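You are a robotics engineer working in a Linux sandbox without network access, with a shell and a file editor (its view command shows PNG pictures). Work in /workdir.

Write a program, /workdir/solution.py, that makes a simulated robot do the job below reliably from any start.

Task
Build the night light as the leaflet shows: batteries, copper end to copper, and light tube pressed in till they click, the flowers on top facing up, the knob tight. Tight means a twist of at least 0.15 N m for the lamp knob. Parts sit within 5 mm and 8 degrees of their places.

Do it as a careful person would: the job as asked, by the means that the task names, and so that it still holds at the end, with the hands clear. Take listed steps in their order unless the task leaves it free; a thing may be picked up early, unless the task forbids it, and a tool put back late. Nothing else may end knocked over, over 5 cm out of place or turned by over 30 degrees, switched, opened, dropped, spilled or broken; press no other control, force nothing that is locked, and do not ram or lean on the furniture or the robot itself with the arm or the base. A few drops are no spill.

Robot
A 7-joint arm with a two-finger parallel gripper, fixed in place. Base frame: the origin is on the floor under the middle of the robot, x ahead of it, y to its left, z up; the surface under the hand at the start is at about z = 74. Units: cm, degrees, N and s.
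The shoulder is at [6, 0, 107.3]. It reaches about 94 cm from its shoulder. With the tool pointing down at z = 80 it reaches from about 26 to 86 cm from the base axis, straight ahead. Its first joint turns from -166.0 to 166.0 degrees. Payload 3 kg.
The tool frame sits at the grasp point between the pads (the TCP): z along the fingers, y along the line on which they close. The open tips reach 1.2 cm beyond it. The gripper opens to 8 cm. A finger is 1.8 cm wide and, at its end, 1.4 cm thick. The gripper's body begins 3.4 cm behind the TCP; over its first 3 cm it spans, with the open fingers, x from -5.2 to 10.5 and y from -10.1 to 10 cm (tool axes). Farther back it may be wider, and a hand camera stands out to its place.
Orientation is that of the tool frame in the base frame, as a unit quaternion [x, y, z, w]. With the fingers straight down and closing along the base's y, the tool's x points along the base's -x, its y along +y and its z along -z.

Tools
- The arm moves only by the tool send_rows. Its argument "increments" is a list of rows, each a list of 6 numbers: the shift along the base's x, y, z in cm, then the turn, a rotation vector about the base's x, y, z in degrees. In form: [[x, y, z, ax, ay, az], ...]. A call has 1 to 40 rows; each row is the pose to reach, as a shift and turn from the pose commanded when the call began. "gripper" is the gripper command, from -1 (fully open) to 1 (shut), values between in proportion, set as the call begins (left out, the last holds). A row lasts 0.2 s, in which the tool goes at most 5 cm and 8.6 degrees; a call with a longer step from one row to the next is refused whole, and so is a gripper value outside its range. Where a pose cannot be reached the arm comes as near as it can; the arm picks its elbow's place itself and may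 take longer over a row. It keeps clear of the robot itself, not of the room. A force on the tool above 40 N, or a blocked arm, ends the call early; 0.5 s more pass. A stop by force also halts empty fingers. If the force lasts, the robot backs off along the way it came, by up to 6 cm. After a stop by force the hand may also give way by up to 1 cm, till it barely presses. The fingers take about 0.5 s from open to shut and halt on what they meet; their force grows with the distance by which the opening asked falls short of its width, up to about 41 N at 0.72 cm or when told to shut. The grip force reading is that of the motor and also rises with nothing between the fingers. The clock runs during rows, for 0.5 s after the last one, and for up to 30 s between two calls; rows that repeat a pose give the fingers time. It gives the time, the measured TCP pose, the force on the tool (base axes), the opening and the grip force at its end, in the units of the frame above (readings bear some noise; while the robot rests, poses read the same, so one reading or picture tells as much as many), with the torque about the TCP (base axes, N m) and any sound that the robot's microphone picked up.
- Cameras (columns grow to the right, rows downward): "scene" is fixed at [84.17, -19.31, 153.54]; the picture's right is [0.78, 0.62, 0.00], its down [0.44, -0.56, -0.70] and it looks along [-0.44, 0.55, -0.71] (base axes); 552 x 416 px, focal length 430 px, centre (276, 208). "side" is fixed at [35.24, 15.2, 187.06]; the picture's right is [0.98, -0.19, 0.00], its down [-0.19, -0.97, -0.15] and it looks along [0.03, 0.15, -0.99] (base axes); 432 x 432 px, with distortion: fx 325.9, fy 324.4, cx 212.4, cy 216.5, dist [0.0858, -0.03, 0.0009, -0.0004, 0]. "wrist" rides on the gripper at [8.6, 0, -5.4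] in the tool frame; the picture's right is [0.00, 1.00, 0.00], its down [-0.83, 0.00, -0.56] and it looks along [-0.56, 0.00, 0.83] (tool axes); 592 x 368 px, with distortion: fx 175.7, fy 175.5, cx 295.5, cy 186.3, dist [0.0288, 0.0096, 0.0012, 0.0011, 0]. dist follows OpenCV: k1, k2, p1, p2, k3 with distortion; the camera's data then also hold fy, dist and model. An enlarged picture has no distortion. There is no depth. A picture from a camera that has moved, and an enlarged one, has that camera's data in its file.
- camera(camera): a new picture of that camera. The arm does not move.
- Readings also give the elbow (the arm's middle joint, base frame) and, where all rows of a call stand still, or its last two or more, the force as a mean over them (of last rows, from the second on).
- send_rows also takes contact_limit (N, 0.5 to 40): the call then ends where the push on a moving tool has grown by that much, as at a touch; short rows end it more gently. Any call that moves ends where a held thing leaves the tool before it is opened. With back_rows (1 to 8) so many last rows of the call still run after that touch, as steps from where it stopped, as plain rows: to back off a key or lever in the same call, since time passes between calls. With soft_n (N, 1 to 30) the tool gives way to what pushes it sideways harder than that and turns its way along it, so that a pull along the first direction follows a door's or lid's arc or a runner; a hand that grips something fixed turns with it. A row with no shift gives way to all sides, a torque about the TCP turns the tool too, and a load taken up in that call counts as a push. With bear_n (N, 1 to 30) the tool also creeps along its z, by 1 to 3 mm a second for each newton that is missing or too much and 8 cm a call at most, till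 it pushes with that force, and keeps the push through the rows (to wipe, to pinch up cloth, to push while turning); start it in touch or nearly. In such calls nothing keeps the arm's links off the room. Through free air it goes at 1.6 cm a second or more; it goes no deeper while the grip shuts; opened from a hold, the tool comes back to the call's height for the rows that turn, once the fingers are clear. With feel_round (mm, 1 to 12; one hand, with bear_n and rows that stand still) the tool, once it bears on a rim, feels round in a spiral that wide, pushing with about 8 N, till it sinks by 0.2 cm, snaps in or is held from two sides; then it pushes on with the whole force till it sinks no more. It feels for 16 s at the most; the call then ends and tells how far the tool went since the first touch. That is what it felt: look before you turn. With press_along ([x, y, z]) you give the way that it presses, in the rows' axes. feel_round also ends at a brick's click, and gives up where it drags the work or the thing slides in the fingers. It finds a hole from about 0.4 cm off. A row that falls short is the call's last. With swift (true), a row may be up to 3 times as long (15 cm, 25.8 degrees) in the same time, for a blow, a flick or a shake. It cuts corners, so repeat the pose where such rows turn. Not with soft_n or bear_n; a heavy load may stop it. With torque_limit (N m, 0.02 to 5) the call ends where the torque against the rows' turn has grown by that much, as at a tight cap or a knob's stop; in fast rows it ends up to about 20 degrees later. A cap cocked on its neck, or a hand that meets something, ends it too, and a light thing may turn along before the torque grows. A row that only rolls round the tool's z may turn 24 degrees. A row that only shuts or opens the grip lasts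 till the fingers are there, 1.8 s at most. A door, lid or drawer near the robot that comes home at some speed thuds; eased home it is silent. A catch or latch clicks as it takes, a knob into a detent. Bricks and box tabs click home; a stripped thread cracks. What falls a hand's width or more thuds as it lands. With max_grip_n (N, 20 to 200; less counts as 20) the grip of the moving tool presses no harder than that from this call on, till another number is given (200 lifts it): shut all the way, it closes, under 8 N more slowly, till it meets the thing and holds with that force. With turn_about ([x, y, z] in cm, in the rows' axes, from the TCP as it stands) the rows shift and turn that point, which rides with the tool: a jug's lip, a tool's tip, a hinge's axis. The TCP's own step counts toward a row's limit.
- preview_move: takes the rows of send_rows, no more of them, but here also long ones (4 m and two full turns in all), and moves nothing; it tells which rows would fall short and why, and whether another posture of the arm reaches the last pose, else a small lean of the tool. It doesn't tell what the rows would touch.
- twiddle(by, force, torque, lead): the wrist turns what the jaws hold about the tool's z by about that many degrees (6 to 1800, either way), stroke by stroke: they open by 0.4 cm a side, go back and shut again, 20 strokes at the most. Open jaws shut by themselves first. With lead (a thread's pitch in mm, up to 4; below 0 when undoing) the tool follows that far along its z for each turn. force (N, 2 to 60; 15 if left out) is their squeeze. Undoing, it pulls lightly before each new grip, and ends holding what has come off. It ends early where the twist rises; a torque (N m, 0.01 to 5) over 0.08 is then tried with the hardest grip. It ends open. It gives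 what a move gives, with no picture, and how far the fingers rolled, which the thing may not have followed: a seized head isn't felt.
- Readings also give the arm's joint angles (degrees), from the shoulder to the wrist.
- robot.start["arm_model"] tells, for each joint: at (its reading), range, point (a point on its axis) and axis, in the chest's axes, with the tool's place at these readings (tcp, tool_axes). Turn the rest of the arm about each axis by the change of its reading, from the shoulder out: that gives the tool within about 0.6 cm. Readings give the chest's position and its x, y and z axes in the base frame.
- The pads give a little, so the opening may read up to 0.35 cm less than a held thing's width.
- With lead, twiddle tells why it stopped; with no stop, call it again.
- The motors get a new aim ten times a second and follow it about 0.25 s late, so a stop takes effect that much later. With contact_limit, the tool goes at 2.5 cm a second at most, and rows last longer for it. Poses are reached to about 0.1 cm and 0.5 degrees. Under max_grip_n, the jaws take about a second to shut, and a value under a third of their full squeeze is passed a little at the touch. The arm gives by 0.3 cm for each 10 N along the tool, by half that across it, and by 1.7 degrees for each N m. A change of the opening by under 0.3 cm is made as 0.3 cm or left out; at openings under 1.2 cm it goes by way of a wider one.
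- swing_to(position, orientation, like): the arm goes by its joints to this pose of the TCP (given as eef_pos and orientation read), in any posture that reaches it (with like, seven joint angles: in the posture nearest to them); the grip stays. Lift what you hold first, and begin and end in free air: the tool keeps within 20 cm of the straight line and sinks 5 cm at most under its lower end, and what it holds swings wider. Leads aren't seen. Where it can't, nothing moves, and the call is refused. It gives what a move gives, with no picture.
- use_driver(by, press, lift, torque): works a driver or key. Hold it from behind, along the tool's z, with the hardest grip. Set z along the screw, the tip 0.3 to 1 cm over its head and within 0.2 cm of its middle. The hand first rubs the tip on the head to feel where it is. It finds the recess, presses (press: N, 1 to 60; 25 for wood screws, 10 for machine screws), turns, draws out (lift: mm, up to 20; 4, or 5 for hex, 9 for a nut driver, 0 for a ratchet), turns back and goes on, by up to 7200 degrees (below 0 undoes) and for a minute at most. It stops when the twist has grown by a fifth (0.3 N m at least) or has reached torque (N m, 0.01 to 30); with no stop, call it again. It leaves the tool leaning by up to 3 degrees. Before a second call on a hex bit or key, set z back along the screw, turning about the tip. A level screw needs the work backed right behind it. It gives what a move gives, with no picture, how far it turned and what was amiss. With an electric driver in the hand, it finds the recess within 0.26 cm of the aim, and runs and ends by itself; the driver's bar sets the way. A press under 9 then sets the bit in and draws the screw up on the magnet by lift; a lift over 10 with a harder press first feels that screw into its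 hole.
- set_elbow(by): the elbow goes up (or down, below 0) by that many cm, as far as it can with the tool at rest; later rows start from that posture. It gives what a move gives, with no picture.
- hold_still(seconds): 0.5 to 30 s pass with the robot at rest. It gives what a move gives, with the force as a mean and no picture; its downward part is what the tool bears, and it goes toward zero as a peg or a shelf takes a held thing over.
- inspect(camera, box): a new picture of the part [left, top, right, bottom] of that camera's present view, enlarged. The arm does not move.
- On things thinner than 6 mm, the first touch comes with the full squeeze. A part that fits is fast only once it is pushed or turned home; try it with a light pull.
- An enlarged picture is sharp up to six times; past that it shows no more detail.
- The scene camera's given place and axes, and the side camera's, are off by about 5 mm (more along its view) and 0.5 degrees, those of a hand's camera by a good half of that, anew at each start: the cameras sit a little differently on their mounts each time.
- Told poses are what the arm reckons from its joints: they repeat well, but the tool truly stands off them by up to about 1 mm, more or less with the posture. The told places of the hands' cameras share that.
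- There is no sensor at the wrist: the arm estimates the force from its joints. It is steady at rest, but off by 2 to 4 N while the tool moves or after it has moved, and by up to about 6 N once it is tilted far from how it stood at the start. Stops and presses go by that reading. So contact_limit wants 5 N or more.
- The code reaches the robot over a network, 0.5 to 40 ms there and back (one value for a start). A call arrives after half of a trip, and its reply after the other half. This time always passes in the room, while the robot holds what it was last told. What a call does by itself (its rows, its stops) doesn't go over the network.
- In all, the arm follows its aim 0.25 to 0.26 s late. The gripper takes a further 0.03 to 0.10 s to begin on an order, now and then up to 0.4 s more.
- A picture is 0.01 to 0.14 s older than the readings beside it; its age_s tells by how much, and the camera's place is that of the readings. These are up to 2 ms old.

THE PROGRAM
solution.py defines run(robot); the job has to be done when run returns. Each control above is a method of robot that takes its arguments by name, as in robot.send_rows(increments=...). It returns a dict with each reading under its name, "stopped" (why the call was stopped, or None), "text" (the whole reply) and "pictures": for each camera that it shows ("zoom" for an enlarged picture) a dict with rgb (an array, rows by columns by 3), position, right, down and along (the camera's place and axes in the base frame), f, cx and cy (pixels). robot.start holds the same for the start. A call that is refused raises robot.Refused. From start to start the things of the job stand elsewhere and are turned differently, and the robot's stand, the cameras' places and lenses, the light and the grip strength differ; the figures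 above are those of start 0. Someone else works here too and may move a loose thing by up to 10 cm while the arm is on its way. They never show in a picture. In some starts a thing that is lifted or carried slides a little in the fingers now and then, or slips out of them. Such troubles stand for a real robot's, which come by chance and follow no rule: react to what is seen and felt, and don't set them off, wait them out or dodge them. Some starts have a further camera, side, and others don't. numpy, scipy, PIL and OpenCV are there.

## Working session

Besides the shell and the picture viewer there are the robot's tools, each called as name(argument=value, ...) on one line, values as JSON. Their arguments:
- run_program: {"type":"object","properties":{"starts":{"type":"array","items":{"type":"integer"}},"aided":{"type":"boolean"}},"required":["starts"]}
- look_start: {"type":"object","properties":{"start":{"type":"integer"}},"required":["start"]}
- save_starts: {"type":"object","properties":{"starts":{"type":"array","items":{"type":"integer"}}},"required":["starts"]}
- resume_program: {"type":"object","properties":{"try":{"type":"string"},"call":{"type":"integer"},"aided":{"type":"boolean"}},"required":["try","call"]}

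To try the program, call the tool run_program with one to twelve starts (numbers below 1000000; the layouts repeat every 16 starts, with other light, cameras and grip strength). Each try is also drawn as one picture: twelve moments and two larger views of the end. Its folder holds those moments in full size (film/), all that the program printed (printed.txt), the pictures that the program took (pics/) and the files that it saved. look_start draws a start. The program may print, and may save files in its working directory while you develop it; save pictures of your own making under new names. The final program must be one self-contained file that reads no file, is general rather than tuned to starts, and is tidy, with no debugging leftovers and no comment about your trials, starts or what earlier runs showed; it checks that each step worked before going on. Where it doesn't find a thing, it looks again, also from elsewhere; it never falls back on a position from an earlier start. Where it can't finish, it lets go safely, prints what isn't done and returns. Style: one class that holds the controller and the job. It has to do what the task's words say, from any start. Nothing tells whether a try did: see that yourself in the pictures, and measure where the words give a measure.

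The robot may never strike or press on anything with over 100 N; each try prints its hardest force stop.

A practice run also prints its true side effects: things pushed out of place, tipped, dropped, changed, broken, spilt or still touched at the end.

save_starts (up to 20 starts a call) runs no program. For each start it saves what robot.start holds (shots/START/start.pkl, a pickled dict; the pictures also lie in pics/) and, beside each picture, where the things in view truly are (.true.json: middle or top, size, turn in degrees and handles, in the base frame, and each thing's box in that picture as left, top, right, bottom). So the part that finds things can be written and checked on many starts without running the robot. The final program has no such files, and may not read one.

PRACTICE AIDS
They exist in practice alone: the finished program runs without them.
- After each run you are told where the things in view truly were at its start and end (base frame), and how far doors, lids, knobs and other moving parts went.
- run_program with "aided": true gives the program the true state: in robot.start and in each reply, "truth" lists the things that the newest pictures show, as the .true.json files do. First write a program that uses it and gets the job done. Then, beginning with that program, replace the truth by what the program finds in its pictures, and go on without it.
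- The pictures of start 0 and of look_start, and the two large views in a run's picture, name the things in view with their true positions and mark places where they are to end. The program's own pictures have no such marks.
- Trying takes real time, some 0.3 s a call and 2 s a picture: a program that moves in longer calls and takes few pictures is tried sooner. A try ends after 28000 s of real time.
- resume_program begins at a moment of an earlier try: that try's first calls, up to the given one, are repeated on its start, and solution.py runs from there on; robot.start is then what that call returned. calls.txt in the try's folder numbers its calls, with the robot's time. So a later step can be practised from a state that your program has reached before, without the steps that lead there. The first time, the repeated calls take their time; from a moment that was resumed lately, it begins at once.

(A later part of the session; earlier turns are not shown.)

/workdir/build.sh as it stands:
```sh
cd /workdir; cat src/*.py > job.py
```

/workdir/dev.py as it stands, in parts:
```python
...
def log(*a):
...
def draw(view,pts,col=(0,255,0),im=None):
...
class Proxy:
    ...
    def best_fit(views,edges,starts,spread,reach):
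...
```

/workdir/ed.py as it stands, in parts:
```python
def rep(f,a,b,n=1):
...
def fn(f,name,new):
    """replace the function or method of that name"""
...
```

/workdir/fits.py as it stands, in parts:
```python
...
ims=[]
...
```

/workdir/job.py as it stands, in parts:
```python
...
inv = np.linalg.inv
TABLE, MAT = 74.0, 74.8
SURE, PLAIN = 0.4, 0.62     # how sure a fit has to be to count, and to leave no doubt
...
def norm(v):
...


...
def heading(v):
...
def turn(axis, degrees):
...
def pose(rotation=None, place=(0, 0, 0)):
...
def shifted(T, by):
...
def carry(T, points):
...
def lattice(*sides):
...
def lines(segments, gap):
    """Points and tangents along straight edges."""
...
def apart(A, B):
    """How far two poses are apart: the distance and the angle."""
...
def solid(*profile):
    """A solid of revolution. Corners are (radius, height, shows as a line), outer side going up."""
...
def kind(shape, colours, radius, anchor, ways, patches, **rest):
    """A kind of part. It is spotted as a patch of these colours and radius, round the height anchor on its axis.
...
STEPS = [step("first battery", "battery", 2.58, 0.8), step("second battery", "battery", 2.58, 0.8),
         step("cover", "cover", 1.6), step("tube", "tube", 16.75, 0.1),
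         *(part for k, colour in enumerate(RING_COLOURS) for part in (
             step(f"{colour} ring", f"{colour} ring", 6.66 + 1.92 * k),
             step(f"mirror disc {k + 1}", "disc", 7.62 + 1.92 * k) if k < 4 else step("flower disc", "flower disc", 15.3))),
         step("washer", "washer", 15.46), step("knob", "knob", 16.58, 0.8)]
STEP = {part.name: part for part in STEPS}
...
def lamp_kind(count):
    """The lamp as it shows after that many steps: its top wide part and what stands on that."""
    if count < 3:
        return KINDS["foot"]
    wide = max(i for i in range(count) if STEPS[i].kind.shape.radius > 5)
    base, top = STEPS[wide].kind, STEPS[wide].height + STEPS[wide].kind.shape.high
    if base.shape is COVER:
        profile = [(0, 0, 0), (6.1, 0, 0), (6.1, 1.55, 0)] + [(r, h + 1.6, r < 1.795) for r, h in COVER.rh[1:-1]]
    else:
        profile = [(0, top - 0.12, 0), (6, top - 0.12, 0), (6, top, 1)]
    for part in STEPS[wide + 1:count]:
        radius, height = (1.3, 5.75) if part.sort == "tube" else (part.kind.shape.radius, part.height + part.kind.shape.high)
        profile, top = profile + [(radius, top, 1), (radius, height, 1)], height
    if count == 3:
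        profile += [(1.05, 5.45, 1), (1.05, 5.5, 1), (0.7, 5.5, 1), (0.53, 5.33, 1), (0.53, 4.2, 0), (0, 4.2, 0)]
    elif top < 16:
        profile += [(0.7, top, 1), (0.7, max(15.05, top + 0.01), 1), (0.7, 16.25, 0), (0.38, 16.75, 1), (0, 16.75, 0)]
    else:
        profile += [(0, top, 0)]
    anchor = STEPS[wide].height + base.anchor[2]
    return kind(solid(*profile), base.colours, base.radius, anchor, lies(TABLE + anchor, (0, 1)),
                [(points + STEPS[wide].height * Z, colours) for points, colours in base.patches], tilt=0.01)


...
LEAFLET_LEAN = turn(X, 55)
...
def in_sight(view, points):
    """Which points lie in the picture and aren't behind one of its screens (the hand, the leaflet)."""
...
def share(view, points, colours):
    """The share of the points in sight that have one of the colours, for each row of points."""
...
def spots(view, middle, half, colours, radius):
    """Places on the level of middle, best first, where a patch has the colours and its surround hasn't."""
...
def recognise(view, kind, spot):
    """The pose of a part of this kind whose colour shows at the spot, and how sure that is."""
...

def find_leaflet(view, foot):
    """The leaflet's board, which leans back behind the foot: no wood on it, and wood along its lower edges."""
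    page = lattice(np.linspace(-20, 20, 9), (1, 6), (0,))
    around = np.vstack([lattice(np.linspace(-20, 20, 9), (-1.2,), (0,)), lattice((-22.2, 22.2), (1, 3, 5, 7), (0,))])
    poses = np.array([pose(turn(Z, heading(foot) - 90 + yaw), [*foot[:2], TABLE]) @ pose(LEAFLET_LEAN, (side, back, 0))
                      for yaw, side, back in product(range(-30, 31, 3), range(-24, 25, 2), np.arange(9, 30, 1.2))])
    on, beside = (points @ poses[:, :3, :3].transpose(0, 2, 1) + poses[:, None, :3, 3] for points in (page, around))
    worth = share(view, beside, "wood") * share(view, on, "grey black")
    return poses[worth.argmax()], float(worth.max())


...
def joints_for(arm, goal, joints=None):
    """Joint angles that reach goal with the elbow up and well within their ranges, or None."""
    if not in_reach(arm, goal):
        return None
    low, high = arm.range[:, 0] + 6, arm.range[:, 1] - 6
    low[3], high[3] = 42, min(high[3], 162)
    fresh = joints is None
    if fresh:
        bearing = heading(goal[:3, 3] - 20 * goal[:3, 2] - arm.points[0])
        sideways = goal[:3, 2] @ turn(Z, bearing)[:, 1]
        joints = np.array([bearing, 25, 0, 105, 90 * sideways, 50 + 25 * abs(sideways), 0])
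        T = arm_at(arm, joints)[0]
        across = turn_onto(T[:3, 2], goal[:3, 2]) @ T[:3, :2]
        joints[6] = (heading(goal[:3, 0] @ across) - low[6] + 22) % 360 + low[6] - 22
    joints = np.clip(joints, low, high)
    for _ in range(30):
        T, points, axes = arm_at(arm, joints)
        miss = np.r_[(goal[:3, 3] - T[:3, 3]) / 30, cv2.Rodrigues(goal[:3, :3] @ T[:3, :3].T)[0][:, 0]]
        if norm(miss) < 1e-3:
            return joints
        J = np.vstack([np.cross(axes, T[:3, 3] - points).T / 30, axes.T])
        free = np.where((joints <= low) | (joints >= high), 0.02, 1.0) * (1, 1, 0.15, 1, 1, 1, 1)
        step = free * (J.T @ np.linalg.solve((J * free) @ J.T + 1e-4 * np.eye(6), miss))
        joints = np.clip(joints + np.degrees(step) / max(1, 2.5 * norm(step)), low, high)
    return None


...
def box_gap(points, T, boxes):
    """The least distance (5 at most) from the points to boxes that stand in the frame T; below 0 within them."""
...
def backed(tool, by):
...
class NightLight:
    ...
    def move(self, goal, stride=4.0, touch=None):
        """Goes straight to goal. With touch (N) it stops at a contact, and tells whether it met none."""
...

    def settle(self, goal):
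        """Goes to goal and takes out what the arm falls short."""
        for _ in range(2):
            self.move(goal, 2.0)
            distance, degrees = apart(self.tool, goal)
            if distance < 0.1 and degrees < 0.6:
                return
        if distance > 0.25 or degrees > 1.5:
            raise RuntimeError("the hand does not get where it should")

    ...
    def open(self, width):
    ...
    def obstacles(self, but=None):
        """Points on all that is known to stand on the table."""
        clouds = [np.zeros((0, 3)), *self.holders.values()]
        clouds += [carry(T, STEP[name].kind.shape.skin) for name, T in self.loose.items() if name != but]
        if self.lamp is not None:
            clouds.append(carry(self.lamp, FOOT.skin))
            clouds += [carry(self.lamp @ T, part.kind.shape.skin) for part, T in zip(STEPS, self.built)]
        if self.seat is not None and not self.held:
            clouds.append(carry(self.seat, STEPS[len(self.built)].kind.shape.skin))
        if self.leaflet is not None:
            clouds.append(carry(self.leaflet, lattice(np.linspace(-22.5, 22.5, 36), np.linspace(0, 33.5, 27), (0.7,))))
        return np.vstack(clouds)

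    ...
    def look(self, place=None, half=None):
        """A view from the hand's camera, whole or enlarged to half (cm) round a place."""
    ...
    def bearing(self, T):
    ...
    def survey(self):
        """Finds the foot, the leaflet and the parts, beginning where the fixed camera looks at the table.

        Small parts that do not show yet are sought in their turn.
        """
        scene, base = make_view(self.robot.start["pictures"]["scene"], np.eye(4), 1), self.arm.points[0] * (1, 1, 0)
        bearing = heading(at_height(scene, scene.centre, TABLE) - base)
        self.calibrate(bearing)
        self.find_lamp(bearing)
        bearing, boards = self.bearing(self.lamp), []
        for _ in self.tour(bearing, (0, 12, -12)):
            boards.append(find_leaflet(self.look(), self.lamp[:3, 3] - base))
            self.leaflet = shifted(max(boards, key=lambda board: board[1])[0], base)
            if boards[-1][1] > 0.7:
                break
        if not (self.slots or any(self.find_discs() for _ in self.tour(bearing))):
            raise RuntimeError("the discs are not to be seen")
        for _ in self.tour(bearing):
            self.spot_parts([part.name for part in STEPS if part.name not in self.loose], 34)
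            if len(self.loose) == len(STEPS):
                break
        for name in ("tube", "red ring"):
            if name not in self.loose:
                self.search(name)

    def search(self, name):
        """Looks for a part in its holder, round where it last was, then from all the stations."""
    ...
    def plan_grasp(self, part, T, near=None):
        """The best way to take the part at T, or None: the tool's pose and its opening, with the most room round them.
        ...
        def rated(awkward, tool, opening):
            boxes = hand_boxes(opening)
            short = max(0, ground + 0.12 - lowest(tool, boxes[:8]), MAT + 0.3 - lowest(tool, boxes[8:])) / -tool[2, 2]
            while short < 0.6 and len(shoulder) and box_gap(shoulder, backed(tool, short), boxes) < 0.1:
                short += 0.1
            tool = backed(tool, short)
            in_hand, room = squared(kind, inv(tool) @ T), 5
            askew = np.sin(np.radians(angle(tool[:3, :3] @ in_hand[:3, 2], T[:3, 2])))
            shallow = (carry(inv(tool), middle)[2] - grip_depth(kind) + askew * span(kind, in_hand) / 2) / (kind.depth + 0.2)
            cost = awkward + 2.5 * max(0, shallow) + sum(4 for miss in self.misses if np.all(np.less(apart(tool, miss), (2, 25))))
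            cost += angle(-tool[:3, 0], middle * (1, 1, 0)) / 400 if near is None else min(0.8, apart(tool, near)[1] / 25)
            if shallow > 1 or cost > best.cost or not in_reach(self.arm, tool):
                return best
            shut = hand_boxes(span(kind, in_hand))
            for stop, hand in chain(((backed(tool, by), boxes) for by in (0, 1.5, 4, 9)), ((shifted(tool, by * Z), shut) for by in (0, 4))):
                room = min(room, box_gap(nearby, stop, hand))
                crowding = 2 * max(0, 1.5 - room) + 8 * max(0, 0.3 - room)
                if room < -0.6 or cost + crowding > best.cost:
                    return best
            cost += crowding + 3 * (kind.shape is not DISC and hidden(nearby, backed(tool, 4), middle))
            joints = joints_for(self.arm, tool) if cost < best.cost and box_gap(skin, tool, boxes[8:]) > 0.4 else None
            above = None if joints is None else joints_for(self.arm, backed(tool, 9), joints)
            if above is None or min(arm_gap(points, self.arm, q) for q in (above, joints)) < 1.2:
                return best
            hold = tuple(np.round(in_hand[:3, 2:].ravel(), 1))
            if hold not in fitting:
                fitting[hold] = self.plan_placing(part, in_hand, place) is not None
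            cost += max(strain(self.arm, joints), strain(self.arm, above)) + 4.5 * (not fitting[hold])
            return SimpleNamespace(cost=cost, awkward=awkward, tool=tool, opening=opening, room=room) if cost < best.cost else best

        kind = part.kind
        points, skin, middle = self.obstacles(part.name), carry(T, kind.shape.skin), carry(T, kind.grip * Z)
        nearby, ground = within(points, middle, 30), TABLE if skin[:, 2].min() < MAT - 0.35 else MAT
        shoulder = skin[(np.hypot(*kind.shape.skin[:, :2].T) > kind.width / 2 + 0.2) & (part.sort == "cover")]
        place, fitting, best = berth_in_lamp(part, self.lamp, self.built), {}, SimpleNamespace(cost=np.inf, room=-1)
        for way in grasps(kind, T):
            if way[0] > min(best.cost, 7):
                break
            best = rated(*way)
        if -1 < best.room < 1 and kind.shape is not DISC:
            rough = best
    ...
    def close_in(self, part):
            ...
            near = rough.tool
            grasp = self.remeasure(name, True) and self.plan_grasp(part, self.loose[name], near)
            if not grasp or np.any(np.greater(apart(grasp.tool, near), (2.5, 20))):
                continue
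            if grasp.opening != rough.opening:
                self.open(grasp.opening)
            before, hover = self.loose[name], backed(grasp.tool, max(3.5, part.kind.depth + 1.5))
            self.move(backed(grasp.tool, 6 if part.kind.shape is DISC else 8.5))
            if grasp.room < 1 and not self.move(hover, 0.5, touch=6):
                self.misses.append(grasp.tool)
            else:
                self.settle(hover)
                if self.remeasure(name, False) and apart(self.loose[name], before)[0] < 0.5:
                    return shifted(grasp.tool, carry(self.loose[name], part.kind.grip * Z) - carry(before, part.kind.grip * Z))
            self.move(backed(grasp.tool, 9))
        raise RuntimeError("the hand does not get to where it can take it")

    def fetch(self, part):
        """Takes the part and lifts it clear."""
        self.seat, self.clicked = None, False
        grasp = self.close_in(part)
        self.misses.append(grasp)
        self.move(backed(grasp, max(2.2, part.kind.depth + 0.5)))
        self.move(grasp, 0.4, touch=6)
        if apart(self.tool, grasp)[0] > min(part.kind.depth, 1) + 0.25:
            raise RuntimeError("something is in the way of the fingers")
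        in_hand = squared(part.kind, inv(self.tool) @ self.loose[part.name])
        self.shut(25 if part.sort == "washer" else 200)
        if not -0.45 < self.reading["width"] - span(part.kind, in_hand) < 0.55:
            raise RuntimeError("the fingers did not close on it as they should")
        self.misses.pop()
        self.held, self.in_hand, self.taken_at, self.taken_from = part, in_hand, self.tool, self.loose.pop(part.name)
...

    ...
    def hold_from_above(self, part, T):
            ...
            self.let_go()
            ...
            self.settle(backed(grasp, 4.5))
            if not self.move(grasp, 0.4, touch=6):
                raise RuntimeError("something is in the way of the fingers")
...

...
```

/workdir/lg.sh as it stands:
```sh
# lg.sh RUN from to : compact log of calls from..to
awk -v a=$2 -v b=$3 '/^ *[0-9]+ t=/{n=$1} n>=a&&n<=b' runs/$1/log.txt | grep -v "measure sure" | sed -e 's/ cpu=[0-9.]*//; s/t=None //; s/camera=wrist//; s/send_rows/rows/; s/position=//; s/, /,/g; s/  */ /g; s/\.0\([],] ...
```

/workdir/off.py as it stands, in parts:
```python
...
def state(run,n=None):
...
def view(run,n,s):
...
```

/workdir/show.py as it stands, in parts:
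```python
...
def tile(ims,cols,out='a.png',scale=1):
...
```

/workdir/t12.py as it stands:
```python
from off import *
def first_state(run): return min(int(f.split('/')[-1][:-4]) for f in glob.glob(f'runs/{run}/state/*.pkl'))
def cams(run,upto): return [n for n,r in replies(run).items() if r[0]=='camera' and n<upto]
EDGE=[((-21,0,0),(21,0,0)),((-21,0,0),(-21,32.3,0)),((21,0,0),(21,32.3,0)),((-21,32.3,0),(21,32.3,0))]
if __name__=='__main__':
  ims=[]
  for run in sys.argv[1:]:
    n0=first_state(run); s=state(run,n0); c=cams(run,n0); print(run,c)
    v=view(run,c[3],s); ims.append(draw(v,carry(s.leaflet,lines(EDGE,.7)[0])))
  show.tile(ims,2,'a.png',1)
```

View /workdir/a.png

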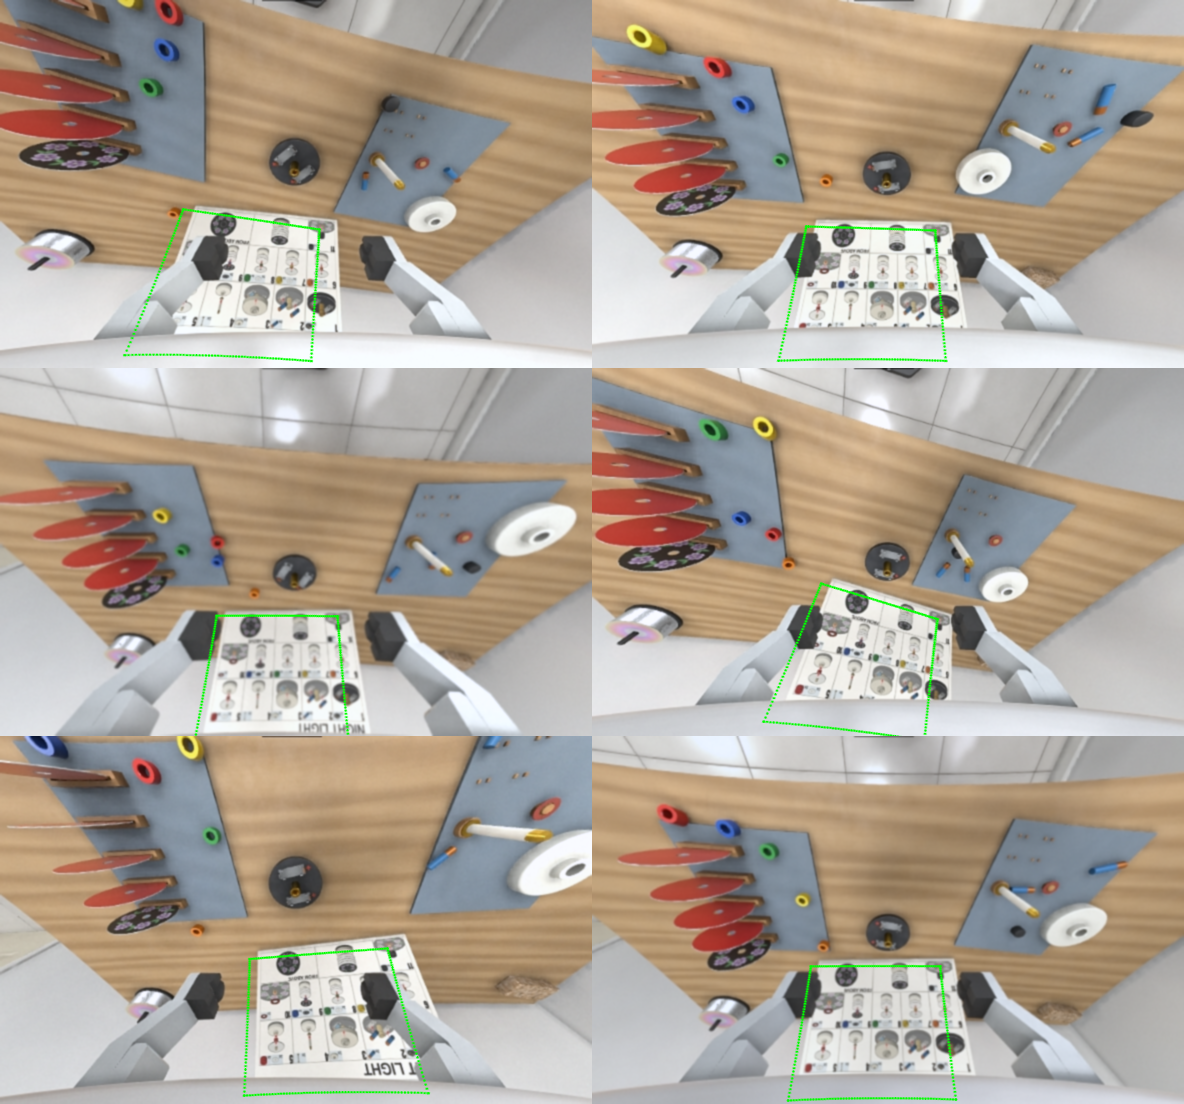

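```bash
cd /workdir; export OMP_NUM_THREADS=1; cat ed.py; cat > e1.py <<'E'
from ed import *
rep('d_find','def find_leaflet(view, foot):','def find_leaflet(view, foot, bearing):')
rep('d_find','turn(Z, heading(foot) - 90 + yaw)','turn(Z, bearing - 90 + yaw)')
rep('g_job','''            boards.append(find_leaflet(self.look(), self.lamp[:3, 3] - base))
            self.leaflet = shifted(max(boards, key=lambda board: board[1])[0], base)
''','''            boards.append(find_leaflet(self.look(), self.lamp[:3, 3], bearing))
            self.leaflet = max(boards, key=lambda board: board[1])[0]
''')
E
python3 e1.py; sh build.sh; cat > t13.py <<'E'
from t12 import *
ims=[]; out={}
for d in sorted(glob.glob('runs/029_start*')+glob.glob('runs/032_start*')+glob.glob('runs/024_start*')):
    run=d[5:]; k=int(run.split('start')[1])%16
    n0=first_state(run); s=state(run,n0); c=cams(run,n0)
    v=view(run,c[3],s); T,w=find_leaflet(v,s.lamp[:3,3],s.bearing(s.lamp))
    rel=carry(inv(pose(turn(Z,s.bearing(s.lamp)-90),s.lamp[:3,3])),T[:3,3])
    out.setdefault(k,[]).append(f'{T[:2,3]} {heading(T[:3,0]):.0f} w{w:.2f}'); 
    if len(out[k])==1: out[k].insert(0,str(rel[:2]))
    if run in ('032_start56','032_start48','032_start49','032_start50'): ims.append(draw(v,carry(T,lines(EDGE,.7)[0])))
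    _R=sys.modules['off']._R; _R.clear()
for k in sorted(out): print(k,*out[k],sep=' | ')
show.tile(ims,2,'a.png',1)
E
python3 t13.py
```

```text
def rep(f,a,b,n=1):
    p='/workdir/src/'+f; s=open(p).read(); assert s.count(a)>=1,(f,a[:60]); assert n!=1 or s.count(a)==1,('many',a[:60]); open(p,'w').write(s.replace(a,b))
def fn(f,name,new):
    """replace the function or method of that name"""
    import re
    p='/workdir/src/'+f; s=open(p).read(); m=re.search(r'^( *)def '+name+r'\(',s,re.M); ind=m.group(1)
    e=re.compile(r'^ {0,%d}\S'%len(ind),re.M).search(s,s.index('\n',m.start()))
    end=e.start() if e else len(s); tail=len(s[:end])-len(s[:end].rstrip('\n'))
    open(p,'w').write(s[:m.start()]+new.strip('\n')+'\n'*tail+s[end:] if new.strip() else s[:m.start()]+s[end:])Traceback (most recent call last):
  File "/workdir/e1.py", line 2, in <module>
    rep('d_find','def find_leaflet(view, foot):','def find_leaflet(view, foot, bearing):')
    ~~~^^^^^^^^^^^^^^^^^^^^^^^^^^^^^^^^^^^^^^^^^^^^^^^^^^^^^^^^^^^^^^^^^^^^^^^^^^^^^^^^^^^
  File "/workdir/ed.py", line 2, in rep
    p='/workdir/src/'+f; s=open(p).read(); assert s.count(a)>=1,(f,a[:60]); assert n!=1 or s.count(a)==1,('many',a[:60]); open(p,'w').write(s.replace(a,b))
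                           ~~~~^^^
FileNotFoundError: [Errno 2] No such file or directory: '/workdir/src/d_find'
Traceback (most recent call last):
  File "/workdir/t13.py", line 6, in <module>
    v=view(run,c[3],s); T,w=find_leaflet(v,s.lamp[:3,3],s.bearing(s.lamp))
                            ~~~~~~~~~~~~^^^^^^^^^^^^^^^^^^^^^^^^^^^^^^^^^^
TypeError: find_leaflet() takes 2 positional arguments but 3 were given
```

View /workdir/a.png

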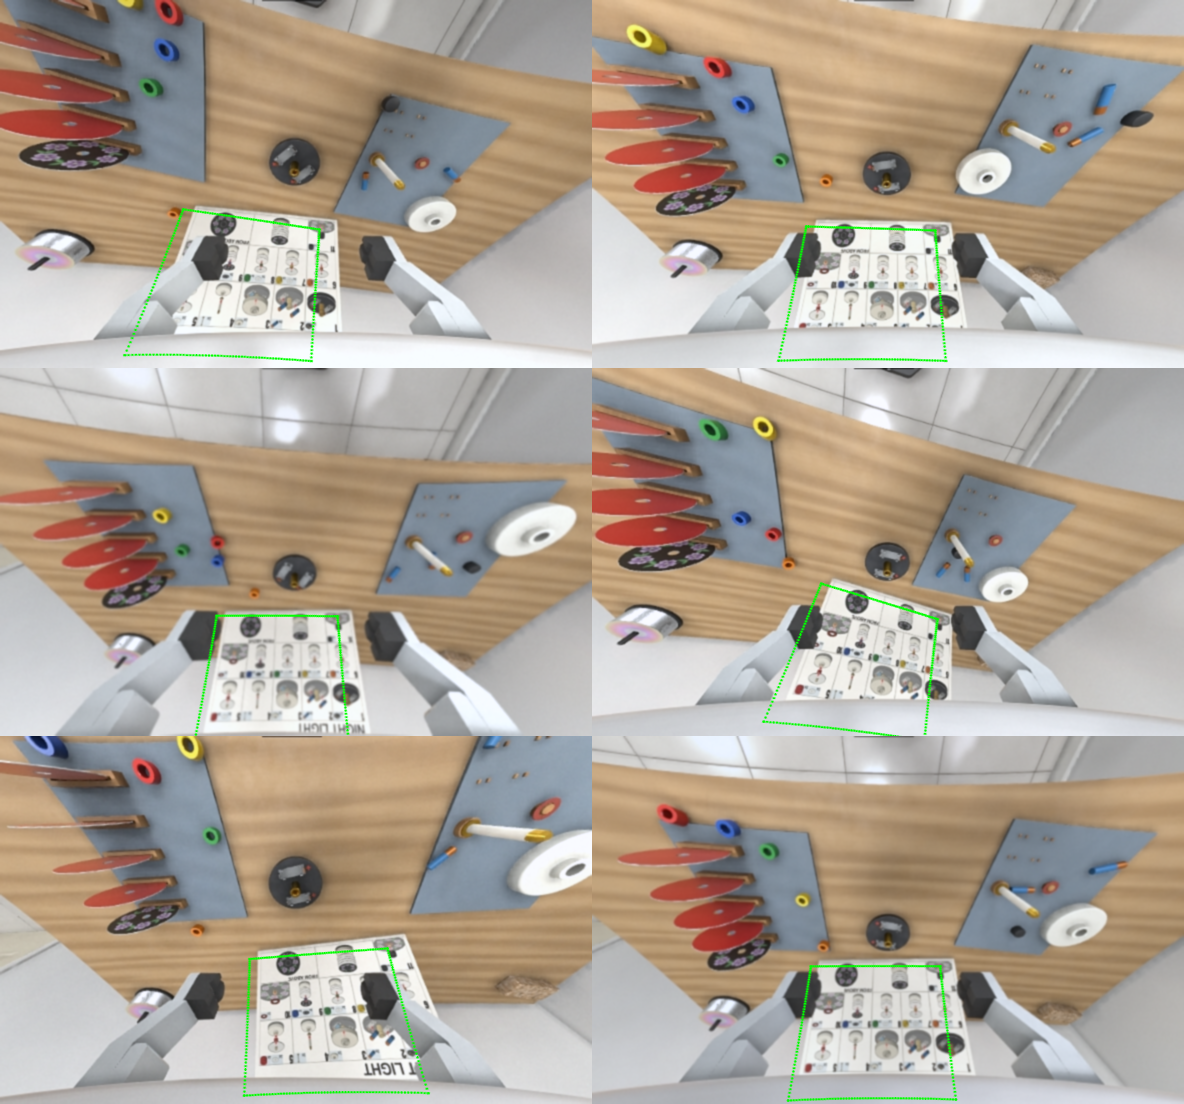

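```bash
cd /workdir; export OMP_NUM_THREADS=1; sed -i "s#p='/workdir/src/'+f;#p='/workdir/src/'+f.replace('.py','')+'.py';#" ed.py; python3 e1.py; sh build.sh; cat > t13.py <<'E'
from t12 import *
ims=[]; out={}
B=[((-21,0,0),(21,0,0)),((-21,0,0),(-21,20,0)),((21,0,0),(21,20,0))]
for d in sorted(glob.glob('runs/029_start*')+glob.glob('runs/032_start*')+glob.glob('runs/024_start*')):
    run=d[5:]; k=int(run.split('start')[1])%16
    n0=first_state(run); s=state(run,n0); c=cams(run,n0)
    v=view(run,c[3],s); T,w=find_leaflet(v,s.lamp[:3,3],s.bearing(s.lamp))
    pts,tan=lines(B,.5); pts=pts@LEAFLET_LEAN.T; tan=tan@LEAFLET_LEAN.T
    def edges(F,view):
        seen=in_sight(view,carry(F,pts)); return pts[seen],tan[seen]
    F,sc=best_fit([v],edges,[T@pose(LEAFLET_LEAN.T)],[1.5,1.5,.01,.01,.01,3],1.5); F=F@pose(LEAFLET_LEAN)
    rel=carry(inv(pose(turn(Z,s.bearing(s.lamp)-90),s.lamp[:3,3])),T[:3,3])
    out.setdefault(k,[]).append(f'{T[0,3]:.1f},{T[1,3]:.1f} {heading(T[:3,0]):.0f} w{w:.2f} > {F[0,3]:.1f},{F[1,3]:.1f} {heading(F[:3,0]):.0f} s{sc:.2f}'); 
    if len(out[k])==1: out[k].insert(0,str(rel[:2].round(0)))
    if run in ('032_start56','032_start48'): ims.append(draw(v,carry(F,lines(EDGE,.7)[0]),(255,0,0),draw(v,carry(T,lines(EDGE,.7)[0]))))
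    _R=sys.modules['off']._R; _R.clear()
for k in sorted(out): print(k,*out[k],sep=' | ')
show.tile(ims,2,'a.png',1)
E
python3 t13.py
```

```text
0 | [ 1. 17.] | 57.8,63.8 -41 w1.00 > 57.1,64.2 -40 s0.78 | 56.6,64.7 -44 w1.00 > 56.8,64.4 -40 s0.82
1 | [ 2. 16.] | 67.3,66.5 -41 w1.00 > 67.4,67.3 -39 s0.74 | 67.4,66.4 -41 w1.00 > 67.4,67.1 -39 s0.83 | 67.4,66.5 -41 w1.00 > 67.5,67.2 -40 s0.75
2 | [-3. 14.] | 48.5,72.4 -56 w1.00 > 48.7,73.0 -55 s0.81 | 48.7,73.5 -53 w1.00 > 48.8,73.4 -55 s0.80
3 | [-9. 17.] | 56.5,55.7 -40 w1.00 > 57.4,56.4 -40 s0.78 | 56.5,55.5 -40 w1.00 > 57.1,56.1 -40 s0.78 | 56.4,55.5 -40 w1.00 > 57.1,56.3 -40 s0.80
4 | [-3. 18.] | 73.3,53.7 -56 w1.00 > 72.7,53.5 -58 s0.88
5 | [ 2. 20.] | 63.2,59.8 -42 w0.94 > 64.0,60.7 -43 s0.83 | 64.0,60.5 -42 w1.00 > 64.2,60.5 -43 s0.86 | 63.8,62.2 -45 w1.00 > 63.9,60.8 -43 s0.86
6 | [-8. 13.] | 50.7,64.6 -50 w1.00 > 51.2,64.7 -51 s0.92 | 50.9,64.3 -50 w1.00 > 51.4,64.5 -51 s0.95
7 | [ 3. 22.] | 68.7,52.1 -57 w0.94 > 69.5,52.5 -58 s0.81 | 70.4,51.7 -54 w1.00 > 69.7,52.3 -58 s0.82
8 | [ 8. 17.] | 55.3,60.4 -39 w1.00 > 55.1,61.2 -41 s0.84 | 55.1,60.4 -39 w1.00 > 54.9,60.9 -41 s0.79 | 55.3,60.4 -39 w1.00 > 55.1,61.2 -41 s0.83
9 | [14. 11.] | 64.5,68.2 -41 w1.00 > 64.2,68.4 -38 s0.84 | 63.8,67.2 -41 w1.00 > 64.1,68.2 -38 s0.85
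10 | [ 7. 23.] | 60.5,60.7 -34 w1.00 > 61.3,60.9 -33 s0.92
11 | [-17.  17.] | 49.0,66.4 -48 w1.00 > 49.8,66.4 -48 s0.85 | 48.9,66.4 -48 w1.00 > 49.8,66.5 -48 s0.85
12 | [ 9. 19.] | 61.4,70.1 -41 w1.00 > 61.8,69.5 -37 s0.92 | 61.4,70.3 -41 w1.00 > 61.8,69.7 -38 s0.91 | 61.4,69.9 -42 w1.00 > 61.8,68.9 -37 s0.94
13 | [ 0. 10.] | 63.2,59.2 -44 w1.00 > 63.8,59.6 -43 s0.81 | 63.4,58.6 -47 w1.00 > 63.3,59.0 -43 s0.81 | 63.1,59.1 -44 w1.00 > 63.5,59.3 -43 s0.78
14 | [-15.  13.] | 81.9,3.6 -93 w1.00 > 81.8,3.5 -92 s0.71 | 82.1,3.7 -93 w1.00 > 82.1,2.7 -91 s0.76
15 | [ 8. 16.] | 67.5,59.9 -53 w1.00 > 67.5,60.2 -48 s0.85 | 67.1,59.1 -47 w1.00 > 67.5,60.0 -48 s0.89
```

View /workdir/a.png

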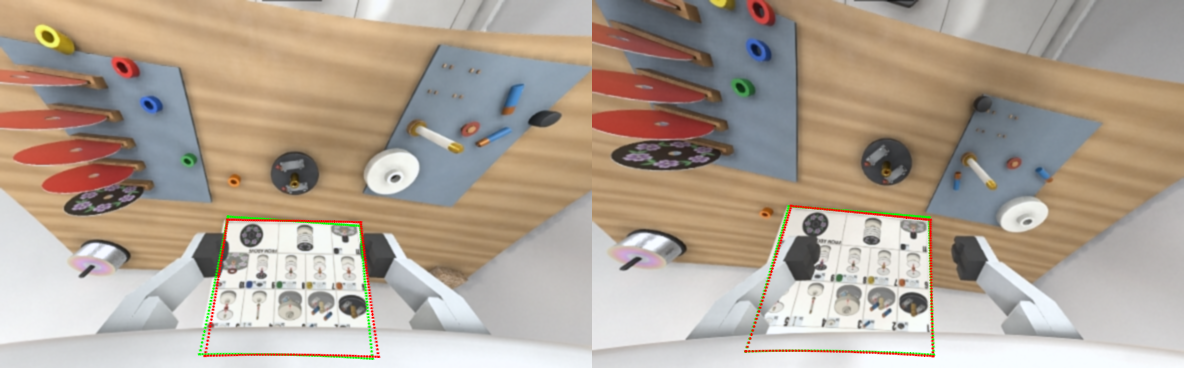

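```bash
cd /workdir; export OMP_NUM_THREADS=1; cat > e1.py <<'E'
from ed import *
fn('d_find','find_leaflet','''
def find_leaflet(view, foot, bearing):
    """The leaflet's board and how well its edges were met. It leans back behind the foot, with wood along its edges."""
    def edges(T, view):
        seen = in_sight(view, carry(T, border))
        return border[seen], along[seen]

    page = lattice(np.linspace(-20, 20, 9), (1, 6), (0,))
    around = np.vstack([lattice(np.linspace(-20, 20, 9), (-1.2,), (0,)), lattice((-22.2, 22.2), (1, 3, 5, 7), (0,))])
    poses = np.array([pose(turn(Z, bearing - 90 + yaw), [*foot[:2], TABLE]) @ pose(None, (side, back, 0))
                      for yaw, side, back in product(range(-30, 31, 3), range(-24, 25, 2), np.arange(6.6, 30, 1.2))])
    on, beside = (points @ (poses[:, :3, :3] @ LEAFLET_LEAN).transpose(0, 2, 1) + poses[:, None, :3, 3] for points in (page, around))
    rough = poses[(share(view, beside, "wood") * share(view, on, "grey black")).argmax()]
    corners = np.array([(-21, 20, 0), (-21, 0, 0), (21, 0, 0), (21, 20, 0)]) @ LEAFLET_LEAN.T
    border, along = lines(list(zip(corners, corners[1:])), 0.5)
    T, score = best_fit([view], edges, [rough], [1.5, 1.5, 0.01, 0.01, 0.01, 3], 1.5)
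    return T @ pose(LEAFLET_LEAN), score
''')
rep('g_job','if boards[-1][1] > 0.7:','if boards[-1][1] > PLAIN:')
rep('g_job','lattice(np.linspace(-22.5, 22.5, 36), np.linspace(0, 33.5, 27), (0.7,))','lattice(np.linspace(-21.7, 21.7, 36), np.linspace(0, 33, 27), (0.6,))')
E
python3 e1.py; sh build.sh; cat > t11.py <<'E'
from off import *
import lay,time,re
ims=[]
for run,name in (('032_start50','first battery'),('032_start51','washer')):
    L=open(f'runs/{run}/log.txt').read().split('\n'); i=[k for k,l in enumerate(L) if 'no way to take' in l]
    n=int(re.findall(r'state (\d+)',[l for l in L[:i[-1]+3] if '===' in l][-1])[0]); s=state(run,n); print(run,n,L[i[-1]])
    name=STEPS[len(s.built)].name
    print([l for l in L if 'remember '+name in l][-1])
    T=s.last_seen[name]
    for k,U in s.loose.items():
        if apart(U,T)[0]<16: print('  ',k,U[:3,3],U[:3,2])
    print('  holders',{k:v.mean(0) for k,v in s.holders.items() if norm(v.mean(0)-T[:3,3])<16}); print(T[:3,3],T[:3,2])
E
python3 t11.py
```

```text
032_start50 84 !!! first battery there is no way to take it
     remember first battery [29.22 71.4  75.53] axis [-0.33 -0.94 -0.01] | ERR [0.14 0.26 0.03] truth yaw 161.0 tilt 1
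   cover [19.03 82.81 74.96] [ 0. -0.  1.]
   washer [17.08 66.88 75.83] [ 0. -0.  1.]
   knob [26.14 65.97 75.27] [0. 0. 1.]
   second battery [31.32 69.5  75.23] [-0.87 -0.49 -0.04]
  holders {'tube': array([25.55, 60.33, 76.2 ]), 'washer': array([17.08, 66.88, 75.  ])}
[29.22 71.4  75.53] [-0.33 -0.94 -0.01]
032_start51 554 !!! washer there is no way to take it
     remember washer [13.87 58.88 74.7 ] axis [0. 0. 1.] | ERR [-0.13  0.08 -0.2 ] truth yaw -54.0 tilt 0
   knob [ 0.86 56.92 75.27] [ 0. -0.  1.]
  holders {'tube': array([20.17, 54.21, 76.2 ]), 'washer': array([11.63, 60.83, 75.  ])}
[13.87 58.88 74.7 ] [0. 0. 1.]
```

```bash
cd /workdir; export OMP_NUM_THREADS=1; cat > t14.py <<'E'
import re,glob,numpy as np
np.set_printoptions(precision=1,suppress=True)
arr=lambda s:np.array(s.split(),float)
N=0
for f in sorted(glob.glob('runs/02[3-9]*/log.txt')+glob.glob('runs/03*/log.txt')):
    last={}; step='survey'; taken=set(); N+=1; n=0
    for l in open(f):
        if l.startswith('=== do'): step=l[7:].split(' (')[0]
        if ' t=' in l[:8]: n=l.split()[0]
        if 'gripper=1.0' in l: taken.add(step)
        m=re.search(r'(?:remember (.*?)|lamp ok) \[(.*?)\].*ERR \[(.*?)\]',l)
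        if not m: continue
        name=m.group(1) or 'foot'; p=arr(m.group(2))-arr(m.group(3))
        if np.linalg.norm(arr(m.group(3)))>1.5: continue
        if name in last and np.linalg.norm(p-last[name])>2 and name not in taken: print(f[5:-8],n,'step',step,'|',name,'moved',np.linalg.norm(p-last[name]).round(1))
        last[name]=p
print(N)
E
python3 t14.py; grep -nE "===|\*\*\*|!!!" runs/032_start55/log.txt | cut -c1-110 | tail -24 | head -8
```

```text
024_start13 170 step second battery | second battery moved 5.4
024_start9 93 step second battery | second battery moved 5.6
025_start11 297 step yellow ring | yellow ring moved 9.2
025_start13 460 step green ring | green ring moved 7.1
025_start3 328 step yellow ring | yellow ring moved 2.0
027_start10 183 step tube | red ring moved 8.7
029_start35 182 step red ring | red ring moved 8.7
029_start41 134 step cover | cover moved 8.6
029_start41 462 step green ring | mirror disc 4 moved 16.7
029_start41 510 step green ring | flower disc moved 16.8
029_start42 245 step tube | red ring moved 8.7
029_start47 50 step first battery | first battery moved 6.5
032_start49 112 step second battery | second battery moved 8.7
032_start54 50 step first battery | first battery moved 5.3
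51
874:=== do green ring (state 471)
875:*** MOVED green ring
925:=== do mirror disc 4 (state 500)
944:*** LAMP MOVED
986:!!! mirror disc 4 the lamp's foot is not to be seen
987:=== recover (state 537)
1002:=== do mirror disc 4 (state 549)
1061:!!! mirror disc 4 the lamp's foot is not to be seen
```

```bash
cd /workdir; export OMP_NUM_THREADS=1; sh lg.sh 032_start55 524 537 130; python3 fits.py 032_start55 r527 r529 r531 r533 2>&1 | tail -1
```

```text
 524 camera 
 525 inspect 
 fit0 measure score 0.32 at [49.59 38.99 74.23] axis [0. 0. 1.]
 526 t=793.3 swing_to [51.2,21.2,108] like=[25,-8,0,127,-0,62,0] -> p=[51.17,21.3,107.95] F=[0.4,0.1,0.5] w=0.09 
 527 camera 
 528 inspect 
 fit0 measure score 0.33 at [49.92 38.71 74.01] axis [ 0. -0. 1.]
 529 t=795.7 swing_to [34.6,41,108] like=[55,-8,0,127,-0,62,0] -> p=[34.5,41.17,108] F=[1.2,-1.2,-0.6] w=0.09 
 530 camera 
 531 inspect 
 fit0 measure score 0.33 at [49.47 39.36 73.78] axis [0. 0. 1.]
 532 t=798.8 swing_to [55.8,4.5,108] like=[5,-8,0,127,-0,62,0] -> p=[55.7,4.46,107.99] F=[-0.5,-0.8,0.1] w=0.09 
 533 camera 
 534 inspect 
 fit0 measure score 0.34 at [50.15 38.2 73.4 ] axis [-0. 0. 1.]
 535 t=803.0 swing_to [18.8,48.3,108] like=[75,-8,0,127,-0,62,0] -> p=[18.82,48.25,108.03] F=[-1.2,-0.6,-0.8] w=0.09 
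 536 camera 
 537 inspect 
 fit0 measure score 0.33 at [49.04 39.5 73.43] axis [ 0. -0. 1.]
!!! mirror disc 4 the lamp's foot is not to be seen
=== recover (state 537)
IndexError: list index out of range
```

```bash
cd /workdir; export OMP_NUM_THREADS=1; python3 fits.py 032_start55 525 528 2>&1 | tail -1
```

```text
2
```

View /workdir/a.png

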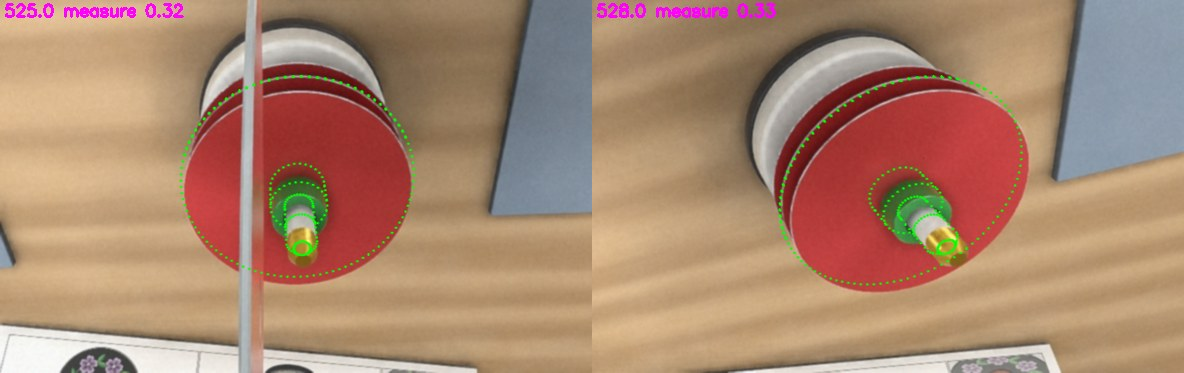

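```bash
cd /workdir; export OMP_NUM_THREADS=1; cp -r src src_bak_032; cat > e1.py <<'E'
from ed import *
rep('b_parts','    anchor = STEPS[wide].height + base.anchor[2]\n','    anchor = np.mean([part.height for part in STEPS[:count] if part.kind is base]) + base.anchor[2]\n')
rep('b_parts','''    return kind(solid(*profile), base.colours''','''    return kind(solid(*profile), base.colours''')
rep('e_arm','''    low[3], high[3] = 42, min(high[3], 162)
''','''    low[2:4], high[2:4] = (-45, 42), (45, min(high[3], 162))
''')
rep('e_arm','''        free = np.where((joints <= low) | (joints >= high), 0.02, 1.0) * (1, 1, 0.15, 1, 1, 1, 1)
        step = free * (J.T @ np.linalg.solve((J * free) @ J.T + 1e-4 * np.eye(6), miss))
        joints = np.clip(joints + np.degrees(step) / max(1, 2.5 * norm(step)), low, high)
''','''        free = np.array([1, 1, 0.15, 1, 1, 1, 1])
        for _ in range(2):
            step = free * (J.T @ np.linalg.solve((J * free) @ J.T + 1e-4 * np.eye(6), miss))
            free[np.where(step > 0, joints >= high, joints <= low)] = 0
        joints = np.clip(joints + np.degrees(step) / max(1, 2.5 * norm(step)), low, high)
''')
rep('g_job','''            joints = joints_for(self.arm, tool) if cost < best.cost and box_gap(skin, tool, boxes[8:]) > 0.4 else None
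            above = None if joints is None else joints_for(self.arm, backed(tool, 9), joints)
            if above is None or min(''','''            above = joints_for(self.arm, backed(tool, 9)) if cost < best.cost and box_gap(skin, tool, boxes[8:]) > 0.4 else None
            joints = None if above is None else joints_for(self.arm, tool, above)
            if joints is None or min(''')
rep('g_job','TABLE if skin[:, 2].min() < MAT - 0.35 else MAT','min(MAT, skin[:, 2].min())')
rep('g_job','''    def settle(self, goal):''','''    def feel(self, goal, stride=0.4):
        """Goes gently to goal, unless a contact stops it twice at one place. Tells whether it got there."""
        stop = None
        for _ in range(4):
            if self.move(goal, stride, touch=6):
                return True
            if stop is not None and apart(self.tool, stop)[0] < 0.3:
                break
            stop = self.tool
        return False

    def settle(self, goal):''')
rep('g_job','not self.move(hover, 0.5, touch=6)','not self.feel(hover)')
rep('g_job','''        self.move(grasp, 0.4, touch=6)
        if apart(self.tool, grasp)[0] > min(part.kind.depth, 1) + 0.25:''','''        if not self.feel(grasp) and apart(self.tool, grasp)[0] > min(part.kind.depth, 1) + 0.25:''')
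rep('g_job','if not self.move(grasp, 0.4, touch=6):','if not self.feel(grasp):')
E
python3 e1.py; sh build.sh; cat > t11.py <<'E'
from off import *
for run,n0,ns in (('032_start55',500,(525,528,531,534)),):
    s=state(run,n0); k=lamp_kind(len(s.built))
    for n in ns:
        v=view(run,n,s); rough=np.r_[s.lamp[:2,3],k.ways[0][1]]
        print(n,[(recognise(v,k,sp)[0][:3,3],round(recognise(v,k,sp)[1],2)) for sp in spots(v,rough,3*k.radius+3,k.colours,k.radius)],s.lamp[:3,3])
s=state('032_start61',42); s.leaflet=shifted(s.leaflet,-6*X); p=STEP['first battery']
import time; t=time.time(); g=s.plan_grasp(p,s.loose[p.name]); print(g,time.time()-t, joints_for(s.arm,backed(g.tool,9)))
s=state('032_start51',554); p=STEP['washer']; t=time.time(); g=s.plan_grasp(p,s.last_seen[p.name]); print(g,time.time()-t)
E
python3 t11.py
```

```text
525 [(array([50.33, 39.71, 73.76]), 0.58)] [50.22 39.61 73.94]
528 [(array([50.27, 39.83, 73.72]), 0.55)] [50.22 39.61 73.94]
531 [(array([50.39, 39.56, 73.83]), 0.56)] [50.22 39.61 73.94]
534 [(array([50.3 , 39.98, 73.54]), 0.46)] [50.22 39.61 73.94]
namespace(cost=np.float64(10.930509117586677), awkward=np.float64(4.3848316412983275), tool=array([[ 0.7 , -0.65,  0.28, 26.17],
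       [-0.61, -0.76, -0.24, 64.73],
       [ 0.37, -0.01, -0.93, 76.4 ],
       [ 0.  ,  0.  ,  0.  ,  1.  ]]), opening=np.float64(7.2), room=0.5965920479960638) 17.146864652633667 [ 79.46  47.14   0.34  80.05 -21.01  65.61 -48.39]
namespace(cost=np.float64(1.9409102140746273), awkward=np.float64(0.0), tool=array([[ 0.64, -0.77, -0.  , 13.87],
       [-0.77, -0.64, -0.  , 58.88],
       [ 0.  ,  0.  , -1.  , 75.92],
       [ 0.  ,  0.  ,  0.  ,  1.  ]]), opening=np.float64(4.8), room=1.7023403500400223) 1.1021759510040283
```

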